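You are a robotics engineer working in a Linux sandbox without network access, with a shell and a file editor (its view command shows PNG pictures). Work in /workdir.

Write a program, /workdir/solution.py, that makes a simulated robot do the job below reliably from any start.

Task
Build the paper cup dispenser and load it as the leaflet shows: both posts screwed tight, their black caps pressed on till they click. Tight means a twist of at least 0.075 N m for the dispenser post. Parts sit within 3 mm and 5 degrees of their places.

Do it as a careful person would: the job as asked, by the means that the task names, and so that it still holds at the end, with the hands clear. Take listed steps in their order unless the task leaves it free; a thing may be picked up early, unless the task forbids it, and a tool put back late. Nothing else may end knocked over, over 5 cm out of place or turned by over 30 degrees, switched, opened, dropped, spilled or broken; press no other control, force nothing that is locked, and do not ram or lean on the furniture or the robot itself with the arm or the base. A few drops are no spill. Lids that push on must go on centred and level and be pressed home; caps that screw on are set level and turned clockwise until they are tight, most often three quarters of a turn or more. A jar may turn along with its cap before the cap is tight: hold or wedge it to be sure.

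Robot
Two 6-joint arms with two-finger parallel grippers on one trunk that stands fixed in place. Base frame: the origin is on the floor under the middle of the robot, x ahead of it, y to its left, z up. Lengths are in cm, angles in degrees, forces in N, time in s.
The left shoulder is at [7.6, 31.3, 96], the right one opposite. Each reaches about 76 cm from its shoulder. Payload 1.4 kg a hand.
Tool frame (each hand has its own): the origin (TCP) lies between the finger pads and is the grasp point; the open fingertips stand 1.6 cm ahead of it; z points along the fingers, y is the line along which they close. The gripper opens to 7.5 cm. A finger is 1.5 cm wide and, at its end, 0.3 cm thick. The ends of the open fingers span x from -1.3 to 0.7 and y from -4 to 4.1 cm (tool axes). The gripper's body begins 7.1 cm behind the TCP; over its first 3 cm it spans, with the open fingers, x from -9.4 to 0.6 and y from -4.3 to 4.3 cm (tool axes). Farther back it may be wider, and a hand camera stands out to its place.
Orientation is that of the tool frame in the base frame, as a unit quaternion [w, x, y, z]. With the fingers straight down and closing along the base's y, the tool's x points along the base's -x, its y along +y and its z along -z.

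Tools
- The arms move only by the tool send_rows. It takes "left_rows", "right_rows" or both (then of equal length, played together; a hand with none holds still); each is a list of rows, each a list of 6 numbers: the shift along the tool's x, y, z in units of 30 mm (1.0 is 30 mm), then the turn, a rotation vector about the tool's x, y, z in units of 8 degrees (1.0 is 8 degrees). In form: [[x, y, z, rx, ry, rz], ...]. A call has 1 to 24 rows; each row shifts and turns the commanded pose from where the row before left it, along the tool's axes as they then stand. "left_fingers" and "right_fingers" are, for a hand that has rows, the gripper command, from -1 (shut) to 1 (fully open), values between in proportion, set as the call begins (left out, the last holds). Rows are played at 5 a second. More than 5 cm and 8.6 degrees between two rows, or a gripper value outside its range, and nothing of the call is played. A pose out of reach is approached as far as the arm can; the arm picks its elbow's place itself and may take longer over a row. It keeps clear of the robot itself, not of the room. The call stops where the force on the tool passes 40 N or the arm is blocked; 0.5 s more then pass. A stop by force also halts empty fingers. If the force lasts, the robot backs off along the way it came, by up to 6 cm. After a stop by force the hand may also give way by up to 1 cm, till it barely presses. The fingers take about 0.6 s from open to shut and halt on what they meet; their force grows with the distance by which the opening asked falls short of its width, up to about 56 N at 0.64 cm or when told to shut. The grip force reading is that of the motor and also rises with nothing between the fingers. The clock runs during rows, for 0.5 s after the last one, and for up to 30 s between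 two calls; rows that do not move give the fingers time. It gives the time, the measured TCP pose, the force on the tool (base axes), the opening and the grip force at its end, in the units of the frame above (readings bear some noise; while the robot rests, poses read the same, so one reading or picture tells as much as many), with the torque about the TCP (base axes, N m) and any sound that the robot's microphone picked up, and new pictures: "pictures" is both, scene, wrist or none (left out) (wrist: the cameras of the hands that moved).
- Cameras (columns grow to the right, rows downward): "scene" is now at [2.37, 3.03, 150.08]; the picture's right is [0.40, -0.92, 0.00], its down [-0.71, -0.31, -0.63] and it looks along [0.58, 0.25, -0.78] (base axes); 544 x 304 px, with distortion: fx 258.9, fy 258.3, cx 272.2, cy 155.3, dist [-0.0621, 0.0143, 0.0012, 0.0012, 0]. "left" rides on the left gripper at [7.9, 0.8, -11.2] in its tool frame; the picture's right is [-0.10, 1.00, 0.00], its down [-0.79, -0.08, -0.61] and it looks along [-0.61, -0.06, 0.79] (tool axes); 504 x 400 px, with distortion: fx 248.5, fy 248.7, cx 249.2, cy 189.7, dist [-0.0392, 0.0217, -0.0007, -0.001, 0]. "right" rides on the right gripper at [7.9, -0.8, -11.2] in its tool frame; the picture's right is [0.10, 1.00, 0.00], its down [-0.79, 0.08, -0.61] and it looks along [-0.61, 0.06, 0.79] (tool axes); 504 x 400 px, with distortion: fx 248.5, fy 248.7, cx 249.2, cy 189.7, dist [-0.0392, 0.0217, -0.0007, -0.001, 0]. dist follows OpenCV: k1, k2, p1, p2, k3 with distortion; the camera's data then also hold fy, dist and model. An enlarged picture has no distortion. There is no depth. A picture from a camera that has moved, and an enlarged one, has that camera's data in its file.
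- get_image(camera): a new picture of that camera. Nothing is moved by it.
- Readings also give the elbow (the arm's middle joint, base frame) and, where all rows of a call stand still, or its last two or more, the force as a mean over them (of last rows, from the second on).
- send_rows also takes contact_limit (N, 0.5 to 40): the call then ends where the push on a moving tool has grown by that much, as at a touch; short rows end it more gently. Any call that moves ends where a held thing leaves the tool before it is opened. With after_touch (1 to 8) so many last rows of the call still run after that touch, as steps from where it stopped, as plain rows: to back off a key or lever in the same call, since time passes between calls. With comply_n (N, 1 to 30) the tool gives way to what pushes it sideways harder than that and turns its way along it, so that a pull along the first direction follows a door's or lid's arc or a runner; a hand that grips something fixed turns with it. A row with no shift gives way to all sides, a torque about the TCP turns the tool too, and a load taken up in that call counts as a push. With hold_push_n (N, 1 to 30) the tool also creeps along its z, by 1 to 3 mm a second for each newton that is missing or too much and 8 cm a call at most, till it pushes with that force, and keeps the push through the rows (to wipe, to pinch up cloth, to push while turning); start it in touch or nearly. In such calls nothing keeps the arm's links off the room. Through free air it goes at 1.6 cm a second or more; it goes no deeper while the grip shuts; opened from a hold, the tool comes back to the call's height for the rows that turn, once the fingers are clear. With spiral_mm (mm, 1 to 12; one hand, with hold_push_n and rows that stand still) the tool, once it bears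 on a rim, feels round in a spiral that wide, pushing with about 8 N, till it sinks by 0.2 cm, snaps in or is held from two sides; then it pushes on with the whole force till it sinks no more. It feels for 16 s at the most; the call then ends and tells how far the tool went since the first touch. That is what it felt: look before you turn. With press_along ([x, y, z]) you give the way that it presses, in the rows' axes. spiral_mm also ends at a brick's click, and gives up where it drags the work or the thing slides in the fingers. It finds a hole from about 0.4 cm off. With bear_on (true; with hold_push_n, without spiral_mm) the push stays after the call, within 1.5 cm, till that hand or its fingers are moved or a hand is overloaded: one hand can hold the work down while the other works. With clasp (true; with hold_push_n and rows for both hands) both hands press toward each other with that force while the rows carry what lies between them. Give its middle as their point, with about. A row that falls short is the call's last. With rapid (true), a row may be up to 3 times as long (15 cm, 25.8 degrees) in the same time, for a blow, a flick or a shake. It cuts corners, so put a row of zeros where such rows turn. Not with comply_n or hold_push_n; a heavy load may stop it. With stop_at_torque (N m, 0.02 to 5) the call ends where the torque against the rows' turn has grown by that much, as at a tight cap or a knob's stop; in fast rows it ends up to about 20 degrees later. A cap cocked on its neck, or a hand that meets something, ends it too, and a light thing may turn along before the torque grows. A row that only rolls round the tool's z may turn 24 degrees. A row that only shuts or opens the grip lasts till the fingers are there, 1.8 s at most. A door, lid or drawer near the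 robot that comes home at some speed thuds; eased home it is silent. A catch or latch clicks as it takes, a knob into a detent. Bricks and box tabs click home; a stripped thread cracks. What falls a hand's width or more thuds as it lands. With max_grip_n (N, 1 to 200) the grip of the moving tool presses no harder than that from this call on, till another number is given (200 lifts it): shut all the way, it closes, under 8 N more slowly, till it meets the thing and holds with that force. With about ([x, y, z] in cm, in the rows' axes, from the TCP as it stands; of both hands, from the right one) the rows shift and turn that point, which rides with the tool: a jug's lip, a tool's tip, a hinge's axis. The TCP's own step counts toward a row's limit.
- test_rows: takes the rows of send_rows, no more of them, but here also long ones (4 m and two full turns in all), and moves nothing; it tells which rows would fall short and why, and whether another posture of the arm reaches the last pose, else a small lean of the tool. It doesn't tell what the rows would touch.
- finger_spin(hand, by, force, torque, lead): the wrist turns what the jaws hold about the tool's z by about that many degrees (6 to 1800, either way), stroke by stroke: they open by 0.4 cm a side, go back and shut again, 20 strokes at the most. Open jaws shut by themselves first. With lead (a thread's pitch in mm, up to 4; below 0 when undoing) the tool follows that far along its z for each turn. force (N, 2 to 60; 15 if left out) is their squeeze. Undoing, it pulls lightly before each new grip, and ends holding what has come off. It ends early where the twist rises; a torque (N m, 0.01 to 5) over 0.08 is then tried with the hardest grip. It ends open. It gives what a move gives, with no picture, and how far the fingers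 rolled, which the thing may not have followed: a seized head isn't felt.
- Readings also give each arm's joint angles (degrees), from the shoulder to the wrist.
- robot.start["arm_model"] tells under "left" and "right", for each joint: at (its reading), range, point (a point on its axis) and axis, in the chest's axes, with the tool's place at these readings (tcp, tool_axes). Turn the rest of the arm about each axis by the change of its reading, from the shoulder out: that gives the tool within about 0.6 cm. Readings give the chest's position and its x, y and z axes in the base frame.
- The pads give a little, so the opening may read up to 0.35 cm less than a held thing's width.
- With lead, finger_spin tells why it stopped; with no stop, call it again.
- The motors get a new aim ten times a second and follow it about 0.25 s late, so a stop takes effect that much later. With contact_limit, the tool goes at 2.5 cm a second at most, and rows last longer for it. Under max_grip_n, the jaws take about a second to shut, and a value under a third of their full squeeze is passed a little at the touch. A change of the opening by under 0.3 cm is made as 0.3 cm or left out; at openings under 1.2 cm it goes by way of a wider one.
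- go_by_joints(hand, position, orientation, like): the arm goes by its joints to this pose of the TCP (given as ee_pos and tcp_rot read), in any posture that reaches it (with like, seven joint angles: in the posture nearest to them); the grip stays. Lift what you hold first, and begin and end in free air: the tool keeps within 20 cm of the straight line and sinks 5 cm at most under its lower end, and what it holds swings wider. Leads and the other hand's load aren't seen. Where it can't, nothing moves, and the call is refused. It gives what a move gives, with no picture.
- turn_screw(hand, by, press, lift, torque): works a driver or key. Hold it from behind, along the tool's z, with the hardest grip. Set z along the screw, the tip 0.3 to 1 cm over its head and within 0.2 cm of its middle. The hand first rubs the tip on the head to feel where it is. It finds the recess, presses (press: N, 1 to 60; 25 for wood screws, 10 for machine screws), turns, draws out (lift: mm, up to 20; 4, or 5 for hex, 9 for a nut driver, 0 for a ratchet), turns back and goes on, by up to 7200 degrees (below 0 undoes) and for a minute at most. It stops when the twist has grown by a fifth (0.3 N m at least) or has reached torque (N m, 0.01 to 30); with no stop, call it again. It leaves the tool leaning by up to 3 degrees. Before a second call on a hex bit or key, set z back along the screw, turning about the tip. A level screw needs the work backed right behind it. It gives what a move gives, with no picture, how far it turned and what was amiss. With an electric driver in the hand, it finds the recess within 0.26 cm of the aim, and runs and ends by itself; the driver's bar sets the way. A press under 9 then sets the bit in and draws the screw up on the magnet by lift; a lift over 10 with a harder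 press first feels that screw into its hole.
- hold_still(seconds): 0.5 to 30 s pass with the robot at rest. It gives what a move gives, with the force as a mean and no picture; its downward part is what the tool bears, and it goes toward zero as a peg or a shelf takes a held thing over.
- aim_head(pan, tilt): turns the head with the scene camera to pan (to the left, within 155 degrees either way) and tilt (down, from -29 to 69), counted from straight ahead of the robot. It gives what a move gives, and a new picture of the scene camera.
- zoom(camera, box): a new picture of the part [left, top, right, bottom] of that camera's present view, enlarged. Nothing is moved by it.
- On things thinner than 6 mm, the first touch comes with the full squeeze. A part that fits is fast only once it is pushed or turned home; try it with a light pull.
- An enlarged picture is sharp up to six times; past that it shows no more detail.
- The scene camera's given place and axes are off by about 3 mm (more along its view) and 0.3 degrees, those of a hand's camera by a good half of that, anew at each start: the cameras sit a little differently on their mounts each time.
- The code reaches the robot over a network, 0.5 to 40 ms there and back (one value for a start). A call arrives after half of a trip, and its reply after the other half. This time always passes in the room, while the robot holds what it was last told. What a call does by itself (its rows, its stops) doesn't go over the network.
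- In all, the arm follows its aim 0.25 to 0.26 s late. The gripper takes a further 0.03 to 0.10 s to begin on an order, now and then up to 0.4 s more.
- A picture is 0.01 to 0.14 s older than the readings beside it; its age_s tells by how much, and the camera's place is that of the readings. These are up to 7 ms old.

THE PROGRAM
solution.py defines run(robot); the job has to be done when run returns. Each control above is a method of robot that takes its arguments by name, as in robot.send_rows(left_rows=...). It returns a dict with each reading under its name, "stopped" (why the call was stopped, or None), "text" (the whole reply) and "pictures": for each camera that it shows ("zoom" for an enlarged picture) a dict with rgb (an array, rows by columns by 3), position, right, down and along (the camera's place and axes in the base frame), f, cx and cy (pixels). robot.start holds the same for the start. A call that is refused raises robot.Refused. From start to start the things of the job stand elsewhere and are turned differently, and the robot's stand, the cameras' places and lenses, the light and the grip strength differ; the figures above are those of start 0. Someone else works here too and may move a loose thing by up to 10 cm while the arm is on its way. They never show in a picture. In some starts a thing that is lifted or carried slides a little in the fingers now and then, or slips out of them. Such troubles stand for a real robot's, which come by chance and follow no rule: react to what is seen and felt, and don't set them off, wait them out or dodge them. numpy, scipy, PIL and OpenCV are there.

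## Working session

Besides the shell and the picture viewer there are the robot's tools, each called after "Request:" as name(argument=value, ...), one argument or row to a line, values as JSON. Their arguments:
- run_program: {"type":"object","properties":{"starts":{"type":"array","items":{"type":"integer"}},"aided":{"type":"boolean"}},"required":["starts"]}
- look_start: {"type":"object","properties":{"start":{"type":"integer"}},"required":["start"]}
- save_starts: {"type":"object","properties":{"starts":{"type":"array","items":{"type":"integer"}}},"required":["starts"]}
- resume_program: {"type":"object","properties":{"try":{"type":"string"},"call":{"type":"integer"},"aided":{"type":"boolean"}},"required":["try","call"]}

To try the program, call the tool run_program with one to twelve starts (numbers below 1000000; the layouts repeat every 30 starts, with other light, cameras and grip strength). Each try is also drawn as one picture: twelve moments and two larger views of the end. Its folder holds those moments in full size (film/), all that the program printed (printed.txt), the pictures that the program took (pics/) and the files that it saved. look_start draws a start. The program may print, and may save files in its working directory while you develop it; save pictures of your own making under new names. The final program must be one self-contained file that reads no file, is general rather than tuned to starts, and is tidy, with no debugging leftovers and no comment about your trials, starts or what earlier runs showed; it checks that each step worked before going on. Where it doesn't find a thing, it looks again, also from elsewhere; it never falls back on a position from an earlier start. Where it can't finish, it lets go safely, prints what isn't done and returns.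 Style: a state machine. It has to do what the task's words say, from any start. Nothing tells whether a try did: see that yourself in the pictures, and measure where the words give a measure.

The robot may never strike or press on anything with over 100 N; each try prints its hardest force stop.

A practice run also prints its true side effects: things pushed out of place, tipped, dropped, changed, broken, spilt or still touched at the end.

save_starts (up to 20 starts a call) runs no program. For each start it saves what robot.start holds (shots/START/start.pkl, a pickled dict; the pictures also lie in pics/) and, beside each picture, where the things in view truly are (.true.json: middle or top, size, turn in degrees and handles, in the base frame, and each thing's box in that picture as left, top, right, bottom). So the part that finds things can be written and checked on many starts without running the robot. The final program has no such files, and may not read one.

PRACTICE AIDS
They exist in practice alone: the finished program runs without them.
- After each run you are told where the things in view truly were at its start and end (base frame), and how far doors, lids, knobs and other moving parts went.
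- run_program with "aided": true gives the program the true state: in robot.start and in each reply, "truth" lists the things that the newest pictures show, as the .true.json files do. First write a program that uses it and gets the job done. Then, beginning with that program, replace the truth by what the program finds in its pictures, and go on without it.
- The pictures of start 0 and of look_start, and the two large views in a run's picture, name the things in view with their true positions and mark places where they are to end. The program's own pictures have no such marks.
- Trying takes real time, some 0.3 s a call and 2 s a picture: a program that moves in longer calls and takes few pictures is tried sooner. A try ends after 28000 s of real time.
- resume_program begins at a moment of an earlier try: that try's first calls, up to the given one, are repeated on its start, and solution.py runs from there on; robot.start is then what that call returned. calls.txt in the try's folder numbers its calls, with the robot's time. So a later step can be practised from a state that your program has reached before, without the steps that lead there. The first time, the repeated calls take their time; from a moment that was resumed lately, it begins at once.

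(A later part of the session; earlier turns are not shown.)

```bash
s=s.replace("        place = pose() if self.plan is None else inverse(self.foot.pose) @ self.plan.place\n","")
s=s.replace("        self.setbacks = self.misses = self.turned = 0\n\n    # ---","        self.direct = self.on_foot = False\n        self.setbacks = self.misses = self.turned = self.yaw = 0\n\n    # ---",1)
open('/workdir/src/70_job.py','w').write(s)
E
cat > dev/plantest.py <<'E'
import sys; sys.path.insert(0,'/workdir/dev')
from lab import *
LAY=pickle.load(open('/workdir/dev/layouts.pkl','rb'))
class Fake:
    def aim_head(s,**k): return s.start
def setup(s):
    f=Fake(); f.start=pickle.load(open(f'/workdir/shots/{s}/start.pkl','rb')); job=Job(f); B=bodies(LAY[s]); bench=job.bench
    if sum(b.kind is POST for b in B)<2: p=[b for b in B if b.kind is POST][0]; B.append(Part(POST,shifted(p.pose,(0,-64,0))))
    if sum(b.kind is BOARD for b in B)<2: p=[b for b in B if b.kind is BOARD][0]; B.append(Part(BOARD,shifted(p.pose,(0,-50,0))))
    for b in B:
        p=[p for p in bench.of(b.kind) if not p.located][0]; T=b.pose
        if b.kind is FOOT and T[1,0]<0: T=T@pose(rotation=turn_z(180))
        if lean(T)>3 and b.kind.round:
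            Rm=T[:3,:3]
            if (Rm[0,2]>0)==(b.kind is CAP) or 5<lean(T)<80 and Rm[0,2]<0: T=pose(b.middle,turn_z(180)@Rm)@pose((0,0,-b.kind.height/2))
        bench.place(p,T,None,np.zeros((6,6)))
    bench.front=min(b.corners()[:,0].min() for b in B if b.kind is BOARD)-12
    for a in job.arms.values():
        T=mirrored(a,*LOOKOUTS[0]); balls=a.balls(joints_for(a.side,T[None]),7.5)[0]; a.body.shape=[Balls(balls[balls[:,3]>1])]
    bench.examine=lambda p:None
    return job
if __name__=='__main__':
  for s in (map(int,sys.argv[1:]) if sys.argv[1:] else range(30)):
    job=setup(s); out=[]; t0=time.time()
    for st in STEPS:
        try:
            while 1:
                job.choose(); t=job.plan; th=angle_between(t.grasp.tool[:3,2],-UP)*np.sign(t.grasp.tool[0,2])
                out.append('%s:%s%.1f/%d%s'%(st.kind.name[:3],t.arm.side[0],t.cost,th,'' if job.direct else '>>(%d,%d,%d)'%(*t.place[:2,3],lean(t.place))))
                if job.direct: break
                job.part.put(raised(t.place,-0.05))
        except Setback as e: out.append('**'+str(e)); job.part=[p for p in job.bench.of(st.kind) if p not in job.fitted][0]
        job.mount(st.kind.fitting.seat); job.fitted.append(job.part)
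    print(s,job.foot.position[:2].round(),' '.join(out),'%.0fs'%(time.time()-t0),flush=True)
E
export OMP_NUM_THREADS=1 OPENBLAS_NUM_THREADS=1; python -c "
import sys; sys.path.insert(0,'dev'); from lab import *
for l in LOOKOUTS: print(joints_for('left',tool_pose(*l)))"; (timeout 550 python dev/plantest.py $(seq 0 14) > /tmp/a.txt 2>&1 & timeout 550 python dev/plantest.py $(seq 15 29) > /tmp/b.txt 2>&1; wait); cat /tmp/a.txt /tmp/b.txt
```

```text
[ 47.6   -6.76 105.58  74.41 -35.44 -78.44]
[ 14.38 -10.56 101.8   81.46  -3.29 -24.17]
[  38.4    25.42   61.17   99.57  -24.28 -104.72]
[-0.88 -9.61 97.28 62.46  2.94  5.1 ]
0 [55. 16.] pos:l0.2/42 pos:r0.3/49 blu:l2.0/-27 col:l1.1/-42 tub:l0.5/56 whi:l4.8/56 cap:l1.0/21 cap:l1.2/27 cup:r0.7/70 lid:l0.5/27 2s
1 [50.  6.] pos:l0.1/27 pos:r0.1/27 blu:l2.0/-27 col:r1.1/49 tub:l0.1/21 whi:r0.9/34 cap:l1.0/21 cap:r1.2/27 cup:r0.3/49 lid:l0.5/27 1s
2 [53. 13.] pos:l0.2/34 pos:r0.2/42 blu:l1.4/34 col:l1.1/-42 tub:l0.5/49 whi:l2.9/56 cap:l1.0/21 **no way to take the cap to its place cup:r0.5/63 lid:l0.6/34 6s
3 [50. -2.] pos:l0.1/27 pos:r0.1/27 blu:l1.1/34 col:l1.0/-42 tub:l0.5/49 whi:r2.3/42 cap:l1.2/27 cap:r2.2/63 cup:r0.2/42 lid:r0.5/27 2s
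4 [50.  8.] pos:l0.1/27 pos:r0.1/27 blu:l1.9/-27 col:l1.1/-42 tub:l1.1/-42 whi:r1.7/34 cap:l1.0/21 cap:l1.2/27 cup:l0.2/42 lid:l0.6/34 2s
5 [44.  3.] pos:l0.1/27 pos:r0.1/27 blu:l1.2/27 col:l0.8/6 tub:l0.1/27 whi:r0.7/21 cap:l0.8/14 cap:r1.0/21 cup:l1.3/56 lid:r0.5/27 2s
6 [41. 11.] pos:l0.1/27 pos:r0.1/27 blu:l0.7/6 col:l0.7/0 tub:l0.1/14 whi:r0.9/27 cap:l0.9/6 cap:l3.0/-91>>(35,0,90) cap:r2.1/63 cup:r0.2/42 lid:l0.3/14 7s
7 [48.  6.] pos:l0.1/27 pos:r0.1/27 blu:l2.1/-27 col:l1.2/-49 tub:l0.3/49 whi:r0.8/27 cap:l1.0/21 cap:l1.0/21 cup:l0.3/42 lid:r0.6/34 2s
8 [53.  2.] pos:l0.2/34 pos:r0.2/34 blu:l0.8/27 col:l1.0/-42 tub:l1.8/-42 whi:r1.7/0>>(35,0,0) whi:l2.2/27 cap:r2.8/56 cap:r3.0/-91>>(39,-2,90) cap:l2.3/56 cup:r0.3/49 lid:r0.7/42 7s
9 [48. 13.] pos:l0.1/27 pos:r0.1/27 blu:l2.0/0 col:l0.8/6 tub:l0.3/42 whi:r0.9/34 cap:l0.8/14 **no way to take the cap to its place cup:r0.4/56 lid:l0.5/27 7s
10 [44.  4.] pos:l0.1/27 pos:r0.1/27 blu:l0.4/6 col:l0.7/6 tub:l0.2/42 whi:r1.6/0>>(30,3,0) whi:l1.8/14 cap:l0.8/14 cap:r3.7/-91>>(36,-9,90) cap:r2.1/56 cup:r0.2/34 lid:r0.5/27 9s
11 [48. 11.] pos:l0.1/27 pos:r0.2/34 blu:l0.8/14 col:l0.7/6 tub:l1.2/-42 whi:l2.1/42 cap:l0.7/14 cap:r2.3/63 cup:l0.2/42 lid:l0.5/27 1s
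12 [52.  7.] pos:l0.1/27 pos:r0.2/34 blu:l2.0/-27 col:l1.2/-49 tub:l0.3/49 whi:r1.1/42 cap:l1.2/27 cap:l1.2/27 cup:r0.4/56 lid:l0.7/42 1s
13 [50.  3.] pos:l0.1/27 pos:r0.1/27 blu:l0.8/21 col:l1.0/-42 tub:l0.2/34 whi:r4.9/56 cap:l1.0/21 cap:r1.2/27 cup:r0.4/56 lid:l0.6/34 2s
14 [54.  4.] pos:l0.1/27 pos:r0.2/34 blu:l1.0/34 col:l1.0/-42 tub:l0.4/49 whi:r1.4/0>>(38,3,0) whi:l2.7/34 cap:l1.2/27 cap:l1.3/42 cup:r0.4/56 lid:r0.7/42 6s
15 [52.  3.] pos:l0.2/34 pos:r0.2/34 blu:l1.5/42 col:l1.1/-42 tub:l0.6/56 whi:r1.4/42 cap:l1.2/27 cap:r1.3/27 cup:r0.4/56 lid:r0.7/42 1s
16 [51.  7.] pos:l0.2/34 pos:r0.1/27 blu:l1.0/27 col:l1.0/-42 tub:l0.9/63 whi:r3.1/56 cap:l1.0/21 **no way to take the cap to its place cup:r0.3/49 lid:l0.7/42 5s
17 [42.  3.] pos:l0.1/27 pos:r0.1/27 blu:l0.5/6 col:l0.7/6 tub:l0.1/27 whi:r1.1/27 cap:l1.0/14 cap:r1.0/14 cup:r0.2/34 lid:r0.4/21 2s
18 [47. -6.] pos:l0.1/27 pos:r0.1/27 blu:l1.2/34 col:r1.0/42 tub:l2.1/-56 whi:r0.9/21 cap:r1.2/27 **no way to take the cap to its place cup:r0.3/49 lid:r0.4/21 7s
19 [54.  3.] pos:l0.1/27 pos:r0.2/34 blu:l1.5/42 col:l1.0/-42 tub:l0.6/49 whi:r1.3/0>>(37,0,0) whi:l3.3/-27 cap:l1.2/27 **the cap is not to be seen cup:r0.4/56 lid:r0.7/42 5s
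20 [50. 12.] pos:l0.1/27 pos:r0.1/27 blu:l2.2/27 col:l1.1/-14 tub:l0.3/34 whi:r0.8/34 cap:l1.0/21 cap:l1.0/21 cup:l0.3/49 lid:l0.5/27 2s
21 [45.  8.] pos:l0.1/27 pos:r0.1/27 blu:l0.7/14 col:l0.7/6 tub:l0.0/14 whi:r1.4/34 cap:l0.8/14 cap:l1.0/21 cup:r0.2/42 lid:l0.4/21 1s
22 [50.  2.] pos:l0.1/27 pos:r0.1/27 blu:l2.0/-27 col:l1.1/-42 tub:l0.1/27 whi:r0.9/27 cap:l1.6/27 cap:r1.2/27 cup:r0.3/49 lid:r0.6/34 1s
23 [42.  4.] pos:l0.1/27 pos:r0.1/27 blu:l1.1/21 col:l0.8/6 tub:l0.1/14 whi:r0.6/14 cap:l1.2/27 cap:l3.1/-91>>(31,2,90) cap:r2.1/70 cup:r0.2/34 lid:r0.5/27 8s
24 [47. 13.] pos:l0.1/27 pos:r0.1/27 blu:l1.0/14 col:l0.7/6 tub:l0.1/14 whi:r1.5/42 cap:l0.7/14 cap:l1.0/14 **no way to take the cups to its place lid:l0.4/14 10s
25 [42. -1.] pos:l0.1/27 pos:r0.1/27 blu:l0.5/14 col:l0.7/6 tub:l0.1/27 whi:r1.5/-14 cap:l0.9/14 cap:r0.8/14 cup:r0.1/27 lid:r0.4/21 2s
26 [44. 15.] pos:l0.1/27 pos:r0.1/27 blu:l0.7/6 col:l0.7/0 tub:l0.2/34 whi:l1.0/14 cap:l0.7/6 cap:l1.0/14 cup:l0.2/34 lid:l0.3/14 1s
27 [51. -6.] pos:l0.2/34 pos:r0.2/34 blu:l1.2/42 col:l1.0/-42 tub:l0.6/56 whi:r2.6/49 cap:l1.3/34 cap:r1.0/21 cup:r0.2/42 lid:r0.5/27 1s
28 [52.  4.] pos:l0.2/34 pos:r0.2/34 blu:l1.9/-27 **the collar is not to be seen tub:l0.1/27 whi:r1.2/42 cap:l1.2/27 cap:l1.3/34 cup:r0.3/49 lid:l0.6/34 1s
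29 [50. 12.] pos:l0.1/27 pos:r0.2/34 blu:l1.2/27 col:l1.0/14 tub:l0.1/27 whi:l1.5/27 cap:l0.8/14 **no way to take the cap to its place cup:r1.1/84 lid:l0.4/21 7s
```

```bash
cd /workdir && wc -l src/*.py dev/*.py && cat src/00_head.py src/10_geometry.py src/20_shapes.py
```

```text
    14 src/00_head.py
   112 src/10_geometry.py
   212 src/20_shapes.py
   138 src/25_parts.py
   234 src/30_fit.py
   216 src/35_scan.py
   122 src/40_kinematics.py
   320 src/45_arm.py
   222 src/50_planner.py
   168 src/60_bench.py
   446 src/70_job.py
    98 dev/base.py
  2224 dev/core.py
    75 dev/devjob.py
    16 dev/exp.py
    63 dev/lab.py
    29 dev/old_dims.py
    34 dev/plantest.py
    15 dev/rec.py
    14 dev/replay.py
    79 dev/skills.py
    32 dev/view.py
  4883 total
"""Builds and loads the paper cup dispenser."""
import collections
import functools
import itertools
import math

import cv2
import numpy as np
from numpy.linalg import norm
from scipy import ndimage
from scipy.sparse.csgraph import dijkstra
from scipy.spatial import ConvexHull
from scipy.spatial.distance import cdist
from scipy.spatial.transform import Rotation
# ---------------------------------------------------------------- geometry
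# Lengths are in cm and angles in degrees. A pose is a 4x4 matrix.


def vec(*values):
    return np.array(values, float)


def unit(v):
    return np.asarray(v, float) / max(norm(v), 1e-9)


def turn(rotvec):
    """Rotation matrix of a rotation vector."""
    return cv2.Rodrigues(np.radians(np.asarray(rotvec, float)))[0]


def rotvec(matrix):
    return Rotation.from_matrix(matrix).as_rotvec(degrees=True)


def turn_x(angle):
    return turn((angle, 0, 0))


def turn_y(angle):
    return turn((0, angle, 0))


def turn_z(angle):
    return turn((0, 0, angle))


def swing(a, b):
    """The shortest rotation that takes direction a to direction b."""
    axis = np.cross(unit(a), unit(b))
    if norm(axis) < 1e-7:
        axis = np.cross(a, (0.6, 0.8, 0.0))
    return turn(unit(axis) * angle_between(a, b))


def angle_between(a, b):
    return math.degrees(math.acos(np.clip(unit(a) @ unit(b), -1, 1)))


def azimuth(v):
    return math.degrees(math.atan2(v[1], v[0]))


def heading(angle):
    return vec(math.cos(math.radians(angle)), math.sin(math.radians(angle)), 0)


def wrap(angle, period=360):
    return (angle + period / 2) % period - period / 2


def pose(position=(0, 0, 0), rotation=None):
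    out = np.eye(4)
    out[:3, 3] = position
    if rotation is not None:
        out[:3, :3] = rotation
    return out


def inverse(p):
    return pose(-p[:3, :3].T @ p[:3, 3], p[:3, :3].T)


def apply(p, points):
    return np.asarray(points, float) @ p[:3, :3].T + p[:3, 3]


def shifted(p, offset):
    return pose(p[:3, 3] + offset, p[:3, :3])


def raised(p, height):
    return shifted(p, vec(0, 0, height))


def twist(step):
    """Pose of a small step: shift, then rotation vector."""
    return pose(step[:3], turn(step[3:]))


def untwist(p):
    return np.r_[p[:3, 3], rotvec(p[:3, :3])]


def blend(a, b, share):
    delta = rotvec(a[:3, :3].T @ b[:3, :3])
    return pose(a[:3, 3] + share * (b[:3, 3] - a[:3, 3]), a[:3, :3] @ turn(share * delta))


def gap(a, b):
    """Distance and angle between two poses."""
    return norm(a[:3, 3] - b[:3, 3]), norm(rotvec(a[:3, :3].T @ b[:3, :3]))


def lean(p):
    """How far a pose's z axis is from upright."""
    return angle_between(p[:3, 2], UP)


UP = vec(0, 0, 1)
FINGERS_DOWN = np.diag([-1.0, 1.0, -1.0])


def tool_pose(position, bearing=0.0, tilt=0.0, bank=0.0):
    """Fingers down, the camera on the side opposite to bearing, tips tilted toward bearing."""
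    return pose(position, turn_z(bearing) @ turn_y(-tilt) @ turn_x(bank) @ FINGERS_DOWN)
# ---------------------------------------------------------------- shapes
# A shape is a list of solids. Each solid tells how far points are from it and which edges
# it shows to an eye.

CELL = 0.025


def distance_grid(outlines, holes=(), border=1.5):
    """Signed distance to a plane figure on a grid, and the grid's origin."""
    low = np.vstack(outlines).min(0) - border
    size = ((np.vstack(outlines).max(0) + border - low) / CELL).astype(int) + 1
    mask = np.zeros(size[::-1], np.uint8)
    for figures, value in ((outlines, 1), (holes, 0)):
        for figure in figures:
            cv2.fillPoly(mask, [np.round((figure - low) / CELL * 16).astype(np.int32)], value, shift=4)
    grid = ndimage.distance_transform_edt(1 - mask) - ndimage.distance_transform_edt(mask)
    return (grid * CELL).astype(np.float32), low


def grid_distance(grid, low, a, b):
    column, row = (a - low[0]) / CELL + 0.5, (b - low[1]) / CELL + 0.5
    c, r = np.clip(column, 0, grid.shape[1] - 1), np.clip(row, 0, grid.shape[0] - 1)
    return grid[r.astype(int), c.astype(int)] + np.hypot(column - c, row - r) * CELL


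def circle(x, y, radius, start=0.0, end=360.0, count=48):
    a = np.radians(np.linspace(start, end, count, endpoint=end - start < 360))
    return np.c_[x + radius * np.cos(a), y + radius * np.sin(a)]


def along_outline(outline, z, spacing):
    """Evenly spaced points and tangents on a closed outline."""
    closed = np.vstack([outline, outline[:1]])
    sides = np.diff(closed, axis=0)
    length = np.r_[0, np.cumsum(norm(sides, axis=1))]
    count = max(8, int(length[-1] / spacing))
    s = (np.arange(count) + 0.5) * length[-1] / count
    points = np.c_[np.interp(s, length, closed[:, 0]), np.interp(s, length, closed[:, 1]), np.full(count, z)]
    return points, np.c_[sides[np.searchsorted(length, s) - 1], np.zeros(count)]


class Lathe:
    """A solid of revolution. The profile lists (radius, z); edges are those of its corners that show."""

    def __init__(self, profile, edges=None, at=(0.0, 0.0), clear=False):
        self.profile, self.at, self.clear = np.array(profile, float), vec(*at, 0), clear
        self.rings = self.profile if edges is None else self.profile[list(edges)]
        self.rings = self.rings[self.rings[:, 0] > 0]
        self.grid, self.origin = distance_grid([self.profile, self.profile * (-1, 1)])
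        radius = self.profile[:, 0].max()
        self.low = self.at + (-radius, -radius, self.profile[:, 1].min())
        self.high = self.at + (radius, radius, self.profile[:, 1].max())
        self.corners = np.vstack([np.c_[circle(*at, r, count=24), np.full(24, z)] for r, z in self.profile])

    def distance(self, p):
        radius = np.hypot(p[..., 0] - self.at[0], p[..., 1] - self.at[1])
        return grid_distance(self.grid, self.origin, radius, p[..., 2])

    def edges(self, eye, spacing):
        for radius, z in self.rings:
            a = np.linspace(0, 2 * np.pi, max(10, int(2 * np.pi * radius / spacing)), endpoint=False)
            yield (self.at + np.c_[radius * np.cos(a), radius * np.sin(a), np.full(len(a), z)],
                   np.c_[-np.sin(a), np.cos(a), np.zeros(len(a))])
        eye = eye - self.at
        for (r0, z0), (r1, z1) in zip(self.profile, self.profile[1:]):
            if z1 - z0 < 0.3 or min(r0, r1) <= 0:
                continue
            cosine = (r0 + (r1 - r0) / (z1 - z0) * (eye[2] - z0)) / max(norm(eye[:2]), 1e-6)
            if abs(cosine) >= 1:
                continue
            count = max(2, int((z1 - z0) / spacing))
            share = (np.arange(count)[:, None] + 0.5) / count
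            for sign in (-1, 1):
                out = heading(azimuth(eye) + sign * math.degrees(math.acos(cosine)))
                line = (r1 - r0) * out + (z1 - z0) * UP
                yield self.at + r0 * out + z0 * UP + share * line, np.tile(line, (count, 1))


class Slab:
    """A flat figure with holes, between two heights."""
    clear = False

    def __init__(self, outline, holes, bottom, top):
        self.outlines, self.bottom, self.top = [outline] + list(holes), bottom, top
        self.grid, self.origin = distance_grid([outline], holes)
        self.low, self.high = np.r_[outline.min(0), bottom], np.r_[outline.max(0), top]
        self.corners = np.vstack([np.c_[outline, np.full(len(outline), z)] for z in (bottom, top)])

    def distance(self, p):
        flat = grid_distance(self.grid, self.origin, p[..., 0], p[..., 1])
        upright = np.maximum(self.bottom - p[..., 2], p[..., 2] - self.top)
        return np.where((flat > 0) & (upright > 0), np.hypot(flat, upright), np.maximum(flat, upright))

    def edges(self, eye, spacing):
        for outline in self.outlines:
            for z in (self.bottom, self.top):
                yield along_outline(outline, z, spacing)


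class Hull:
    """The convex hull of some points. It hides things and is in the way, but has no edges to fit."""
    clear = False

    def __init__(self, corners):
        self.corners = np.array(corners, float)
        self.planes = np.unique(ConvexHull(self.corners).equations.round(5), axis=0)
        self.low, self.high = self.corners.min(0), self.corners.max(0)

    def distance(self, p):
        return (p @ self.planes[:, :3].T + self.planes[:, 3]).max(-1)

    def edges(self, eye, spacing):
        return ()


class Balls:
    """Some spheres, given as rows of x, y, z and radius."""
    clear = False

    def __init__(self, balls):
        self.balls = balls
        self.low, self.high = (balls[:, :3] - balls[:, 3:]).min(0), (balls[:, :3] + balls[:, 3:]).max(0)

    def distance(self, p):
        return (cdist(p.reshape(-1, 3), self.balls[:, :3]) - self.balls[:, 3]).min(1).reshape(p.shape[:-1])


def box(x, y, z):
    return Hull(list(itertools.product(x, y, z)))


def rounded_rectangle(length, width, radius):
    x, y = length / 2 - radius, width / 2 - radius
    corners = ((x, y, 0), (-x, y, 90), (-x, -y, 180), (x, -y, 270))
    return np.vstack([circle(cx, cy, radius, a, a + 90, 9) for cx, cy, a in corners])


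def blocked(points, eye, solid, margin):
    """Which points the solid hides from the eye; all in the solid's own frame."""
    ray = eye - points
    length = norm(ray, axis=1)
    ray = ray / length[:, None]
    pad = max(margin, 0)
    safe = np.where(np.abs(ray) < 1e-6, 1e-6, ray)
    a, b = (solid.low - pad - points) / safe, (solid.high + pad - points) / safe
    enter = np.maximum(np.minimum(a, b).max(1), 0.03)
    leave = np.minimum(np.maximum(a, b).min(1), length)
    hit = np.flatnonzero(leave > enter)
    out = np.zeros(len(points), bool)
    if len(hit):
        t = enter[hit, None] + (leave - enter)[hit, None] * np.linspace(0.01, 1, 28) ** 1.5
        out[hit] = (solid.distance(points[hit, None] + t[..., None] * ray[hit, None]) < margin).any(1)
    return out


class Body:
    """Something with a pose in its parent's frame, and perhaps a shape."""

    def __init__(self, name, local, shape=(), parent=None):
        self.name, self.local, self.shape, self.parent = name, local, shape, parent

    @property
    def pose(self):
        return self.local if self.parent is None else self.parent.pose @ self.local

    @property
    def position(self):
        return self.pose[:3, 3]

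    def put(self, world, parent=None):
        self.parent = parent
        self.local = world.copy() if parent is None else inverse(parent.pose) @ world

    def basis(self):
        """The steps of the body that its terms in the filter stand for."""
        return np.eye(6)

    def correct(self, change):
        self.local = self.local @ twist(change)

    def corners(self, heights=None):
        """The corners of the box round the body, or round its stretch between two heights."""
        ranges = np.c_[np.min([s.low for s in self.shape], 0), np.max([s.high for s in self.shape], 0)]
        return apply(self.pose, list(itertools.product(ranges[0], ranges[1], heights or ranges[2])))

    def rides_on(self, other):
        return self is other or (self.parent is not None and self.parent.rides_on(other))

    def distance(self, points):
        local = apply(inverse(self.pose), points)
        return np.min([solid.distance(local) for solid in self.shape], axis=0)

    def hides(self, points, eye, margin):
        back = inverse(self.pose)
        points, eye = apply(back, points), apply(back, eye)
        out = np.zeros(len(points), bool)
        for solid in self.shape:
            if not solid.clear:
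                out |= blocked(points, eye, solid, margin)
        return out


def skin_and_core(shape):
    """Points spread over a shape's surface, and a few spread over its inside."""
    low, high = np.min([s.low for s in shape], 0), np.max([s.high for s in shape], 0)
    lines = [np.linspace(a, b, int((b - a) / 0.15) + 2) for a, b in zip(low, high)]
    grid = np.stack(np.meshgrid(*lines), -1).reshape(-1, 3)
    depth = np.min([solid.distance(grid) for solid in shape], 0)
    skin, core = grid[np.abs(depth) < 0.07], grid[depth < max(0.5 * depth.min(), -0.3)]
    skin = skin[np.argsort(-norm(skin - (low + high) / 2, axis=1))]
    skin = skin[np.unique(np.floor(skin / 0.9), axis=0, return_index=True)[1]]
    return skin, np.random.default_rng(0).choice(core, 48)
```

```bash
cd /workdir && cat src/25_parts.py src/50_planner.py
```

```text
# ---------------------------------------------------------------- the parts
# Each part has its origin in the middle of its underside as the leaflet has it, and z up.

TABLE = 73.0
POST_SPAN = 5.2
PAD, FINGERTIP = vec(0, 0, 0), vec(0.15, 0, 0.9)  # the points of the tool that take long and short things

Grasp = collections.namedtuple('Grasp', 'tool width opening cost')

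# Heights of a part's origin over the foot's on its way down: where it meets each rim that may hold it up, where it
# is past all of them and can't fall off, the highest at which the hand may let go, and where it ends.
Fitting = collections.namedtuple('Fitting', 'rims caught released seat')
Rim = collections.namedtuple('Rim', 'height slack level', defaults=(0.04, 0))  # the level of the part that meets it

# Colours as logarithms of brightness, green over red and blue over green, against the table's: mean and spread.
GREEN = ((-0.5, 0.44, -0.28), (0.5, 0.1, 0.08))
CREAM = ((0.25, -0.017, -0.04), (0.35, 0.02, 0.018))
PAPER = ((0.2, -0.015, -0.015), (0.3, 0.03, 0.03))
WHITE = ((0.25, 0.01, 0.0), (0.2, 0.035, 0.03))
CHALK = ((-0.1, 0.05, 0.02), (0.35, 0.025, 0.035))
BLUE = ((-0.8, 0.42, 0.7), (0.5, 0.15, 0.25))
GREY = ((-0.6, 0.08, 0.03), (0.35, 0.08, 0.07))
BLACK = ((-1.35, 0.05, 0.06), (0.5, 0.09, 0.08))
SHADED_BLACK = ((-2.3, 0.05, 0.04), (0.5, 0.12, 0.12))
STEEL = ((-0.4, 0.1, -0.04), (0.35, 0.12, 0.09))
GLASS = ((-0.2, 0.11, 0.0), (0.35, 0.04, 0.04))
GLASS_ON_GREEN = ((-0.4, 0.3, -0.13), (0.3, 0.07, 0.05))


def grasps(places, tilts, width, opening, point):
    """Grasps at some places on a part, each given as a position, a bearing and a cost."""
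    return [Grasp(tool_pose(place, bearing, tilt) @ pose(-point), width, opening, cost + (tilt / 90) ** 2)
            for place, bearing, cost in places for tilt in tilts]


def round_grasps(costs, width, opening, point=PAD):
    return grasps([((0, 0, z), 0, cost) for z, cost in costs.items()], np.arange(-98, 99, 7), width, opening, point)


def wall_grasps(radius, z, angles, width, cost):
    """Pinches of a ring's wall, with one finger inside it."""
    places = [(radius * heading(angle) + z * UP, angle + side, cost) for angle in angles for side in (-90, 90)]
    return grasps(places, np.arange(-14, 57, 7), width, width + 1.8, FINGERTIP)


def plate_grasps(bore):
    """Grasps by an ear or by the ring: deep ones for a plate on its supports, shallow ones for one that lies flat."""
    out = []
    for z, cost in ((0.4, 0), (1.08, 1)):
        out += grasps([((-5, 0, z), 0, cost), ((5.2, 0, z), 0, cost + 0.3)], np.arange(-28, 57, 7), 2.6, 4.6, FINGERTIP)
        out += wall_grasps((bore + 3.6) / 2, z, (70, 90, 110), 3.6 - bore, cost + 0.8)
    return out


def ring_plate(bore, hole):
    ear, ring = 1.3, 3.6
    neck = math.degrees(math.asin(ear / ring))
    half = np.vstack([circle(POST_SPAN, 0, ear, -90, 90, 17), circle(0, 0, ring, neck, 180 - neck, 33)])
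    holes = [circle(0, 0, bore, count=72), circle(POST_SPAN, 0, hole), circle(-POST_SPAN, 0, hole)]
    return [Slab(np.vstack([half, -half]), holes, 0, 0.8)]


def stud(x):
    return Lathe([(0, 1.2), (0.3, 1.2), (0.3, 2.22), (0, 2.3)], at=(x, 0))


class Kind:
    """A kind of thing: its shape and colours, the tilts and heights at which it can rest, how it is held and how it is fitted."""

    def __init__(self, name, shape, colours, tilts=(0,), lifts=(0,), count=1, flips=False, holds=(), grip=0, fitting=None):
        self.name, self.shape, self.colours, self.tilts, self.count = name, shape, colours, tilts, count
        self.grasps, self.grip, self.fitting = holds, grip, fitting
        self.round = isinstance(shape[0], Lathe)
        self.height = max(solid.high[2] for solid in shape)
        self.size = norm(shape[0].high - shape[0].low)
        self.step = np.clip(self.size / 30, 0.25, 1.2)  # of the grid on which it is sought
        self.turns = [pose(rotation=turn_z(angle)) for angle in range(0, 360, 10 if self.round else 180)]
        self.sides = [pose()] + ([self.flip] if flips else [])
        self.skin, self.core = skin_and_core(shape)
        self.rests = [raised(self.rest(tilt), lift) for tilt in tilts for lift in lifts]

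    @property
    def flip(self):
        return pose((0, 0, self.height), turn_x(180))

    def rest(self, tilt):
        """The pose at which it rests, at some tilt, with its middle over the origin."""
        tilted = pose(rotation=turn_x(tilt)) @ pose((0, 0, -self.height / 2))
        return raised(tilted, -min(apply(tilted, solid.corners)[:, 2].min() for solid in self.shape))

    def yaws(self, rest, step):
        """Turns about the upright that make a rest look different, so far apart that its ends move by a step."""
        level = abs(rest[2, 2]) > 0.99
        span = 180 if level or (abs(rest[2, 2]) < 0.01 and len(self.sides) > 1) else 360
        return [0] if level and self.round else np.linspace(0, span, int(math.radians(span) * self.size / step), endpoint=False)


LEAFLET = Kind('leaflet', [Slab(rounded_rectangle(42, 30.4, 0.1), [], 0, 0.3)], [PAPER], tilts=(60,))
BOARD = Kind('board', [Slab(rounded_rectangle(22, 27, 0.2), [], 0, 0.8)], [GREEN], count=2)
FOOT = Kind('foot', [Slab(rounded_rectangle(15.2, 9.6, 2), [], 0, 1.2), stud(POST_SPAN), stud(-POST_SPAN)], [CREAM])
POST = Kind('post', [Lathe([(0, 0), (0.9, 0), (0.9, 7.2), (0.6, 7.2), (0.6, 16.4), (0.4, 16.4), (0.4, 18.6), (0, 18.6)])],
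            [STEEL, GLASS_ON_GREEN, GREEN], tilts=(0, 90), count=2,
            holds=round_grasps({8.6: 0.1, 10.4: 0, 12.2: 0, 13.7: 0.2, 15.2: 0.4}, 1.2, 3.6), grip=35,
            fitting=Fitting([Rim(2.3)], 1.9, 1.6, 1.2))
BLUE_PLATE = Kind('blue plate', ring_plate(2.65, 0.65), [BLUE], lifts=(0, 0.8), flips=True,
                  holds=plate_grasps(2.65), grip=60, fitting=Fitting([Rim(19.8, 0.08), Rim(17.6)], 17.0, 13.0, 8.4))
COLLAR = Kind('collar', [Lathe([(2.3, 0), (2.55, 0), (2.55, 0.8), (3.05, 0.8), (3.05, 2.2), (2.8, 2.2), (2.8, 1.2), (2.3, 1.2)])],
              [GREY], tilts=(0, 180),
              holds=round_grasps({1.9: 0}, 6.1, 7.5, FINGERTIP) + wall_grasps(2.9, 2.28, [90], 0.3, 0.5), grip=20,
              fitting=Fitting([Rim(9.2)], 8.8, 8.4, 8.4))
TUBE = Kind('tube', [Lathe([(2.58, 0), (2.75, 0), (2.75, 10), (2.58, 10)], edges=(1, 2), clear=True)],
            [GLASS, GLASS_ON_GREEN], tilts=(0, 74, 90), flips=True,
            holds=round_grasps({5.5: 0.2, 7.0: 0, 8.2: 0, 9.0: 0.3}, 5.5, 7.5), grip=20, fitting=Fitting([Rim(10.6)], 10.1, 9.6, 9.6))
WHITE_PLATE = Kind('white plate', ring_plate(2.82, 0.45), [WHITE], lifts=(0, 0.8), flips=True,
                   holds=plate_grasps(2.82), grip=60, fitting=Fitting([Rim(19.8)], 18.6, 17.6, 17.6))
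CAP = Kind('cap', [Lathe([(0.42, 0), (0.85, 0), (0.85, 1.64), (0.5, 2), (0, 2), (0, 1.4), (0.42, 1.4)], edges=(0, 1, 2, 3))],
           [BLACK, SHADED_BLACK], tilts=(0, 90, 180), count=2,
           holds=round_grasps({1.2: 0}, 1.7, 3.7, FINGERTIP), grip=60, fitting=Fitting([Rim(19.8)], 19.2, 18.4, 18.4))
CUPS = Kind('cups', [Lathe([(0, 0), (1.65, 0), (2.25, 4.3), (2.42, 4.3), (2.42, 11.2), (2.2, 11.2), (1.6, 7), (0, 7)], edges=(1, 3, 4, 5))],
            [CHALK], tilts=(0, 72, 90, 180),
            holds=round_grasps({7.0: 0.6, 8.6: 0.3, 10.0: 0}, 4.84, 7.2), grip=12, fitting=Fitting([Rim(19.6, 0.2), Rim(15.3, 0.06, 4.3)], 14.6, 14.0, 5.4))
LID = Kind('lid', [Lathe([(0, 0), (2.48, 0), (2.48, 0.7), (2.75, 0.7), (2.75, 1), (0.68, 1.3), (0.68, 1.8), (0.85, 1.8), (0.85, 2.8), (0, 2.8)],
                         edges=(1, 3, 4, 7, 8))],
           [BLUE], tilts=(0, 136, 180),
           holds=round_grasps({2.4: 0}, 1.7, 3.7, FINGERTIP), grip=60, fitting=Fitting([Rim(19.6)], 19.3, 18.9, 18.9))
KINDS = [LEAFLET, BOARD, FOOT, BLUE_PLATE, LID, WHITE_PLATE, CUPS, COLLAR, CAP, TUBE, POST]  # the plainest to see first


class Part(Body):
    """A thing of some kind. Its parent is None on the table, else the hand or the foot that carries it."""

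    def __init__(self, kind, local):
        super().__init__(kind.name, local, kind.shape)
        self.kind, self.located, self.score = kind, False, 0

    @property
    def middle(self):
        return apply(self.pose, (0, 0, self.kind.height / 2))
# ---------------------------------------------------------------- planning

Transfer = collections.namedtuple('Transfer', 'cost arm grasp pick place')


def upright_path(tool, heights):
    """Poses straight above some tool poses, stacked along a new first axis."""
    out = np.repeat(tool[None], len(heights), 0)
    out[..., 2, 3] += np.reshape(heights, (-1,) + (1,) * (tool.ndim - 2))
    return out


def posture_cost(q):
    """Grows toward the joints' limits and a stretched elbow, and a little with a twisted wrist."""
    limits = (np.maximum(14 - joint_room(q), 0) / 9) ** 2 + (np.maximum(50 - q[..., 2], 0) / 18) ** 2
    return limits + (q[..., 4] / 70) ** 2 + (q[..., 5] / 130) ** 2


def crowding_cost(room):
    return np.where(room < 0.1, np.inf, 1.5 * np.maximum(1 - room / 0.8, 0) ** 2)


class Planner:
    """Finds grasps and ways that keep the arms clear of everything known."""

    def __init__(self, arms, bench):
        self.arms, self.bench = arms, bench

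    def room(self, arm, q, opening, load=None, skip=()):
        """The least distance from the arm, and from the points of its load, to anything else, at each of some postures."""
        if len(q) > 400:
            return np.concatenate([self.room(arm, q[k:k + 400], opening, load, skip) for k in range(0, len(q), 400)])
        balls = arm.balls(q, opening, load).reshape(-1, 4)
        points, radii = np.ascontiguousarray(balls[:, :3].T), balls[:, 3]
        least = np.minimum(points[2] - TABLE - radii, 3.0)
        bodies = [t for t in self.bench.things if t not in skip and t.parent is not arm.hand]
        for body in bodies + [other.body for other in self.arms.values() if other is not arm]:
            corners = body.corners()
            near = np.flatnonzero(points[2] - radii < corners[:, 2].max() + 3)
            for axis in (1, 0):
                span = corners[:, axis]
                near = near[np.abs(points[axis, near] - span.mean()) - radii[near] < np.ptp(span) / 2 + 3]
            if len(near):
                least[near] = np.minimum(least[near], body.distance(balls[near, :3]) - radii[near])
        return least.reshape(len(q), -1).min(1)

    def path_cost(self, arm, paths, opening, skip=()):
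        """The cost of each of some short paths, given as tool poses stacked by step and then by path."""
        q = joints_for(arm.side, paths)
        cost = np.where(joint_room(q).min(0) > 4, posture_cost(q).max(0), np.inf)
        room = np.full(len(cost), 3.0)
        for step in q:
            alive = np.flatnonzero(np.isfinite(cost) & (room >= 0.1))
            if len(alive):
                room[alive] = np.minimum(room[alive], self.room(arm, step[alive], opening, skip=skip))
        return cost + crowding_cost(room)

    def pick_costs(self, arm, part, tools, opening):
        """The cost of reaching in to each tool pose and of lifting the part from there."""
        cost = self.path_cost(arm, np.stack([tools @ pose((0, 0, -back)) for back in (0, 2, 4.5)]), opening)
        lifted = joints_for(arm.side, upright_path(tools, [3])[0])
        return np.where(joint_room(lifted) > 4, cost, np.inf)

    def place_costs(self, arm, part, tools, grasp, drop):
        """The cost of lowering the part by drop to each tool pose, of letting go and of drawing back."""
        down = upright_path(tools, np.linspace(0, drop, 2 + int(drop / 3)))
        cost = self.path_cost(arm, down, grasp.width, [part])
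        alive = np.isfinite(cost)
        if alive.any():
            away = np.stack([tools[alive] @ pose((0, 0, -back)) for back in (0, 2, 4.5)])
            cost[alive] = np.maximum(cost[alive], self.path_cost(arm, away, release_opening(grasp), [part]))
        return cost

    def transfer(self, part, targets, drop):
        """The best way to take a part and lower it by drop to one of some poses, or None."""
        kind, options, best = part.kind, [], None
        starts = np.array([part.pose @ side @ turned for side in kind.sides for turned in kind.turns])
        ends = np.array([target @ turned for target in targets for turned in kind.turns])
        for arm, grasp in itertools.product(self.arms.values(), kind.grasps):
            floors = [reach_costs(arm, places @ grasp.tool, rise) for places, rise in ((starts, 3), (ends, drop))]
            options.append((grasp.cost + floors[0].min() + floors[1].min(), arm, grasp, floors))
        for floor, arm, grasp, (to_pick, to_place) in sorted(options, key=lambda option: option[0]):
            if floor >= (best.cost if best else np.inf):
                break
            picks, places = starts[np.isfinite(to_pick)], ends[np.isfinite(to_place)]
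            pick_costs = self.pick_costs(arm, part, picks @ grasp.tool, grasp.opening)
            if floor - to_pick.min() + pick_costs.min() >= (best.cost if best else np.inf):
                continue
            place_costs = self.place_costs(arm, part, places @ grasp.tool, grasp, drop)
            cost = grasp.cost + pick_costs.min() + place_costs.min()
            if cost < (best.cost if best else np.inf):
                best = Transfer(cost, arm, grasp, inverse(part.pose) @ picks[pick_costs.argmin()], places[place_costs.argmin()])
        return best

    def delivery(self, arm, width, targets, drop):
        """The best way to lower the part that an arm holds by drop to one of some poses, or None."""
        part = arm.held
        grasp = Grasp(inverse(part.local), width, None, 0)
        places = np.array([target @ turned for target in targets for turned in part.kind.turns])
        costs = self.place_costs(arm, part, places @ grasp.tool, grasp, drop)
        return Transfer(costs.min(), arm, grasp, None, places[costs.argmin()]) if np.isfinite(costs.min()) else None

    def stopovers(self, part):
        """Poses at which a part can rest clear of all else, the handiest first."""
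        kind, bench, out = part.kind, self.bench, []
        spots = area_grid((vec(bench.front + 5, -36), vec(62, 37)), 3)
        spots[:, 2] = floor_under(spots, bench.things)
        others = [thing for thing in bench.besides(part) if thing.kind is not BOARD and thing.parent in (None, bench.foot)]
        rng = np.random.default_rng(0)
        for tilt in (0, 90) if 90 in kind.tilts else (0,):
            for spot, yaw in itertools.product(spots, kind.yaws(kind.rest(tilt), kind.size * 0.8)):
                place = pose(spot, turn_z(yaw)) @ kind.rest(tilt)
                out.append((norm((spot[:2] - (40, 0)) * (1, 0.5)) / 10 + tilt / 90 + rng.uniform(0, 2), place))
        for _, place in sorted(out, key=lambda option: option[0]):
            skin = apply(place, kind.skin)
            rim = np.vstack([skin + 1.2 * heading(angle) for angle in range(0, 360, 90)])
            level = np.ptp(floor_under(rim, bench.things)) == 0 and rim[:, 0].min() > bench.front + 1
            if level and all(thing.distance(skin).min() > 3 for thing in others) and norm(place[:2, 3] - part.position[:2]) > 1:
                yield place

    def relay(self, part, targets, drop, first_leg):
        """The best first leg of a way to one of some poses by way of the table, or None."""
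        options, start, parent = [], part.pose, part.parent
        for place in itertools.islice(self.stopovers(part), 60):
            first = first_leg([raised(place, 0.05)], 2.5)
            if first:
                part.put(place)
                second = self.transfer(part, targets, drop)
                part.put(start, parent)
                options += [(first.cost + second.cost, first)] if second else []
            if len(options) == 4:
                break
        return min(options, key=lambda option: option[0])[1] if options else None

    def strokes(self, arm, post, tool, length):
        """Tool poses 4 degrees apart, clockwise round a post; the index of the given one, and those of the best stroke's ends."""
        axis = pose(apply(tool, post.local[:3, 3]))
        tools = np.array([axis @ pose(rotation=turn_z(angle)) @ inverse(axis) @ tool for angle in range(160, -161, -4)])
        q, given = joints_for(arm.side, tools), len(tools) // 2
        free = (joint_room(q) > 6) & (self.room(arm, q, 2.8, skip=[post]) > 0.7)
        free[given] = True
        stretches = ndimage.label(free)[0]
        within = np.flatnonzero(stretches == stretches[given])
        count = min(len(within), length // 4 + 1)
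        first = within[np.convolve(posture_cost(q[within]), np.ones(count), 'valid').argmin()]
        return tools, given, first, first + count - 1

    def lookout(self, arm, points, across=None):
        """Tool poses, best first, from which the arm's camera sees some points, if it can across a direction."""
        middle, tools, sights = points.mean(0), [], []
        gaze = unit(vec(-0.3, 0, 1))
        for bearing, tilt, distance in itertools.product(range(-120, 121, 12), (25, 40, 55), (22, 27, 33, 40)):
            axes = tool_pose((0, 0, 0), bearing, tilt)[:3, :3]
            tools.append(pose(middle - axes @ (gaze * distance + CAMERA_MOUNT[arm.side][:3, 3]), axes))
            parallel = 0 if across is None else (unit(across * (1, 1, 0)) @ heading(bearing)) ** 2
            sights.append(2.5 * parallel + distance / 15 + (55 - tilt) / 50)
        q = joints_for(arm.side, np.array(tools))
        costs = np.where(joint_room(q) > 6, sights + 0.4 * posture_cost(q), np.inf)
        order = np.argsort(costs)[:min(np.isfinite(costs).sum(), 60)]
        order = order[self.room(arm, q[order], FULL_OPENING) > 2.5] if len(order) else order
        screens = [b for other in self.arms.values() if other is not arm for b in [other.body] + other.fingers]
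        for k in order:
            eye = apply(tools[k], CAMERA_MOUNT[arm.side][:3, 3])
            costs[k] += 3 * np.any([body.hides(points, eye, 0) for body in screens], 0).mean()
        return [tools[k] for k in sorted(order, key=costs.__getitem__)]

    def route(self, arm, goal, opening, load=None):
        """Postures that lead from the present one to the goal, each with the room that it has, or None."""
        ends = joints_for(arm.side, np.array([arm.pose, goal]))
        end_room, end_places = self.room(arm, ends, opening, load), forward(arm.side, ends)[:, :3, 3]
        for margin in (1.8, 0.9, 0.4):
            def needed(q):
                away = cdist(forward(arm.side, q)[:, :3, 3], end_places)
                return np.minimum((end_room - 0.25 * np.abs(end_room) - 0.05 + 0.05 * margin * away).min(1), margin)

            nodes = via_postures(arm.side, ends)
            nodes = np.vstack([ends, nodes[self.room(arm, nodes, opening, load) > needed(nodes)]])
            lengths, edges = cdist(nodes * LEVER, nodes * LEVER) + 3, {}
            for _ in range(150):
                total, before = dijkstra(lengths, indices=0, return_predecessors=True)
                if not np.isfinite(total[1]):
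                    break
                chain = [1]
                while chain[0]:
                    chain.insert(0, before[chain[0]])
                for a, b in zip(chain, chain[1:]):
                    if (a, b) not in edges:
                        q = np.linspace(nodes[a], nodes[b], int(lengths[a, b] / 1.2))[1:]
                        room = self.room(arm, q, opening, load)
                        if (room < needed(q)).any():
                            lengths[a, b] = lengths[b, a] = np.inf
                            break
                        edges[a, b] = np.c_[q, room]
                else:
                    steps = np.vstack([edges[edge] for edge in zip(chain, chain[1:])])
                    return steps[:, :6], steps[:, 6]
        return None


def release_opening(grasp):
    return min(grasp.width + 1.2, FULL_OPENING)


def reach_costs(arm, tools, rise):
    q = joints_for(arm.side, upright_path(tools, [0, rise]))
    return np.where(joint_room(q).min(0) > 4, posture_cost(q).max(0), np.inf)


def via_postures(side, ends):
    """Postures to pass through: ways out from both ends, and others high up between them."""
    rng, tools = np.random.default_rng(0), []
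    for tool in forward(side, ends):
        inward = unit((ARM_BASE[side] - tool[:3, 3]) * (1, 1, 0))
        ways = [UP, -tool[:3, 2], unit(UP + inward)] + [turn_z(angle) @ inward for angle in (-50, -25, 0, 25, 50)]
        tools += [shifted(tool, way * length) for way in ways for length in (4, 8, 14)]
    first, last = forward(side, ends)
    for share in np.linspace(0, 1, 40):
        q = ends[0] + share * (ends[1] - ends[0])
        place = ARM_BASE[side] * (1, 1, 0) + rng.uniform(26, 46) * heading(q[0] + rng.normal(0, 8)) + UP * rng.uniform(90, 112)
        tools.append(pose(place, forward(side, q)[:3, :3]))
    q = joints_for(side, np.array(tools))
    return q[joint_room(q) > 4]
```

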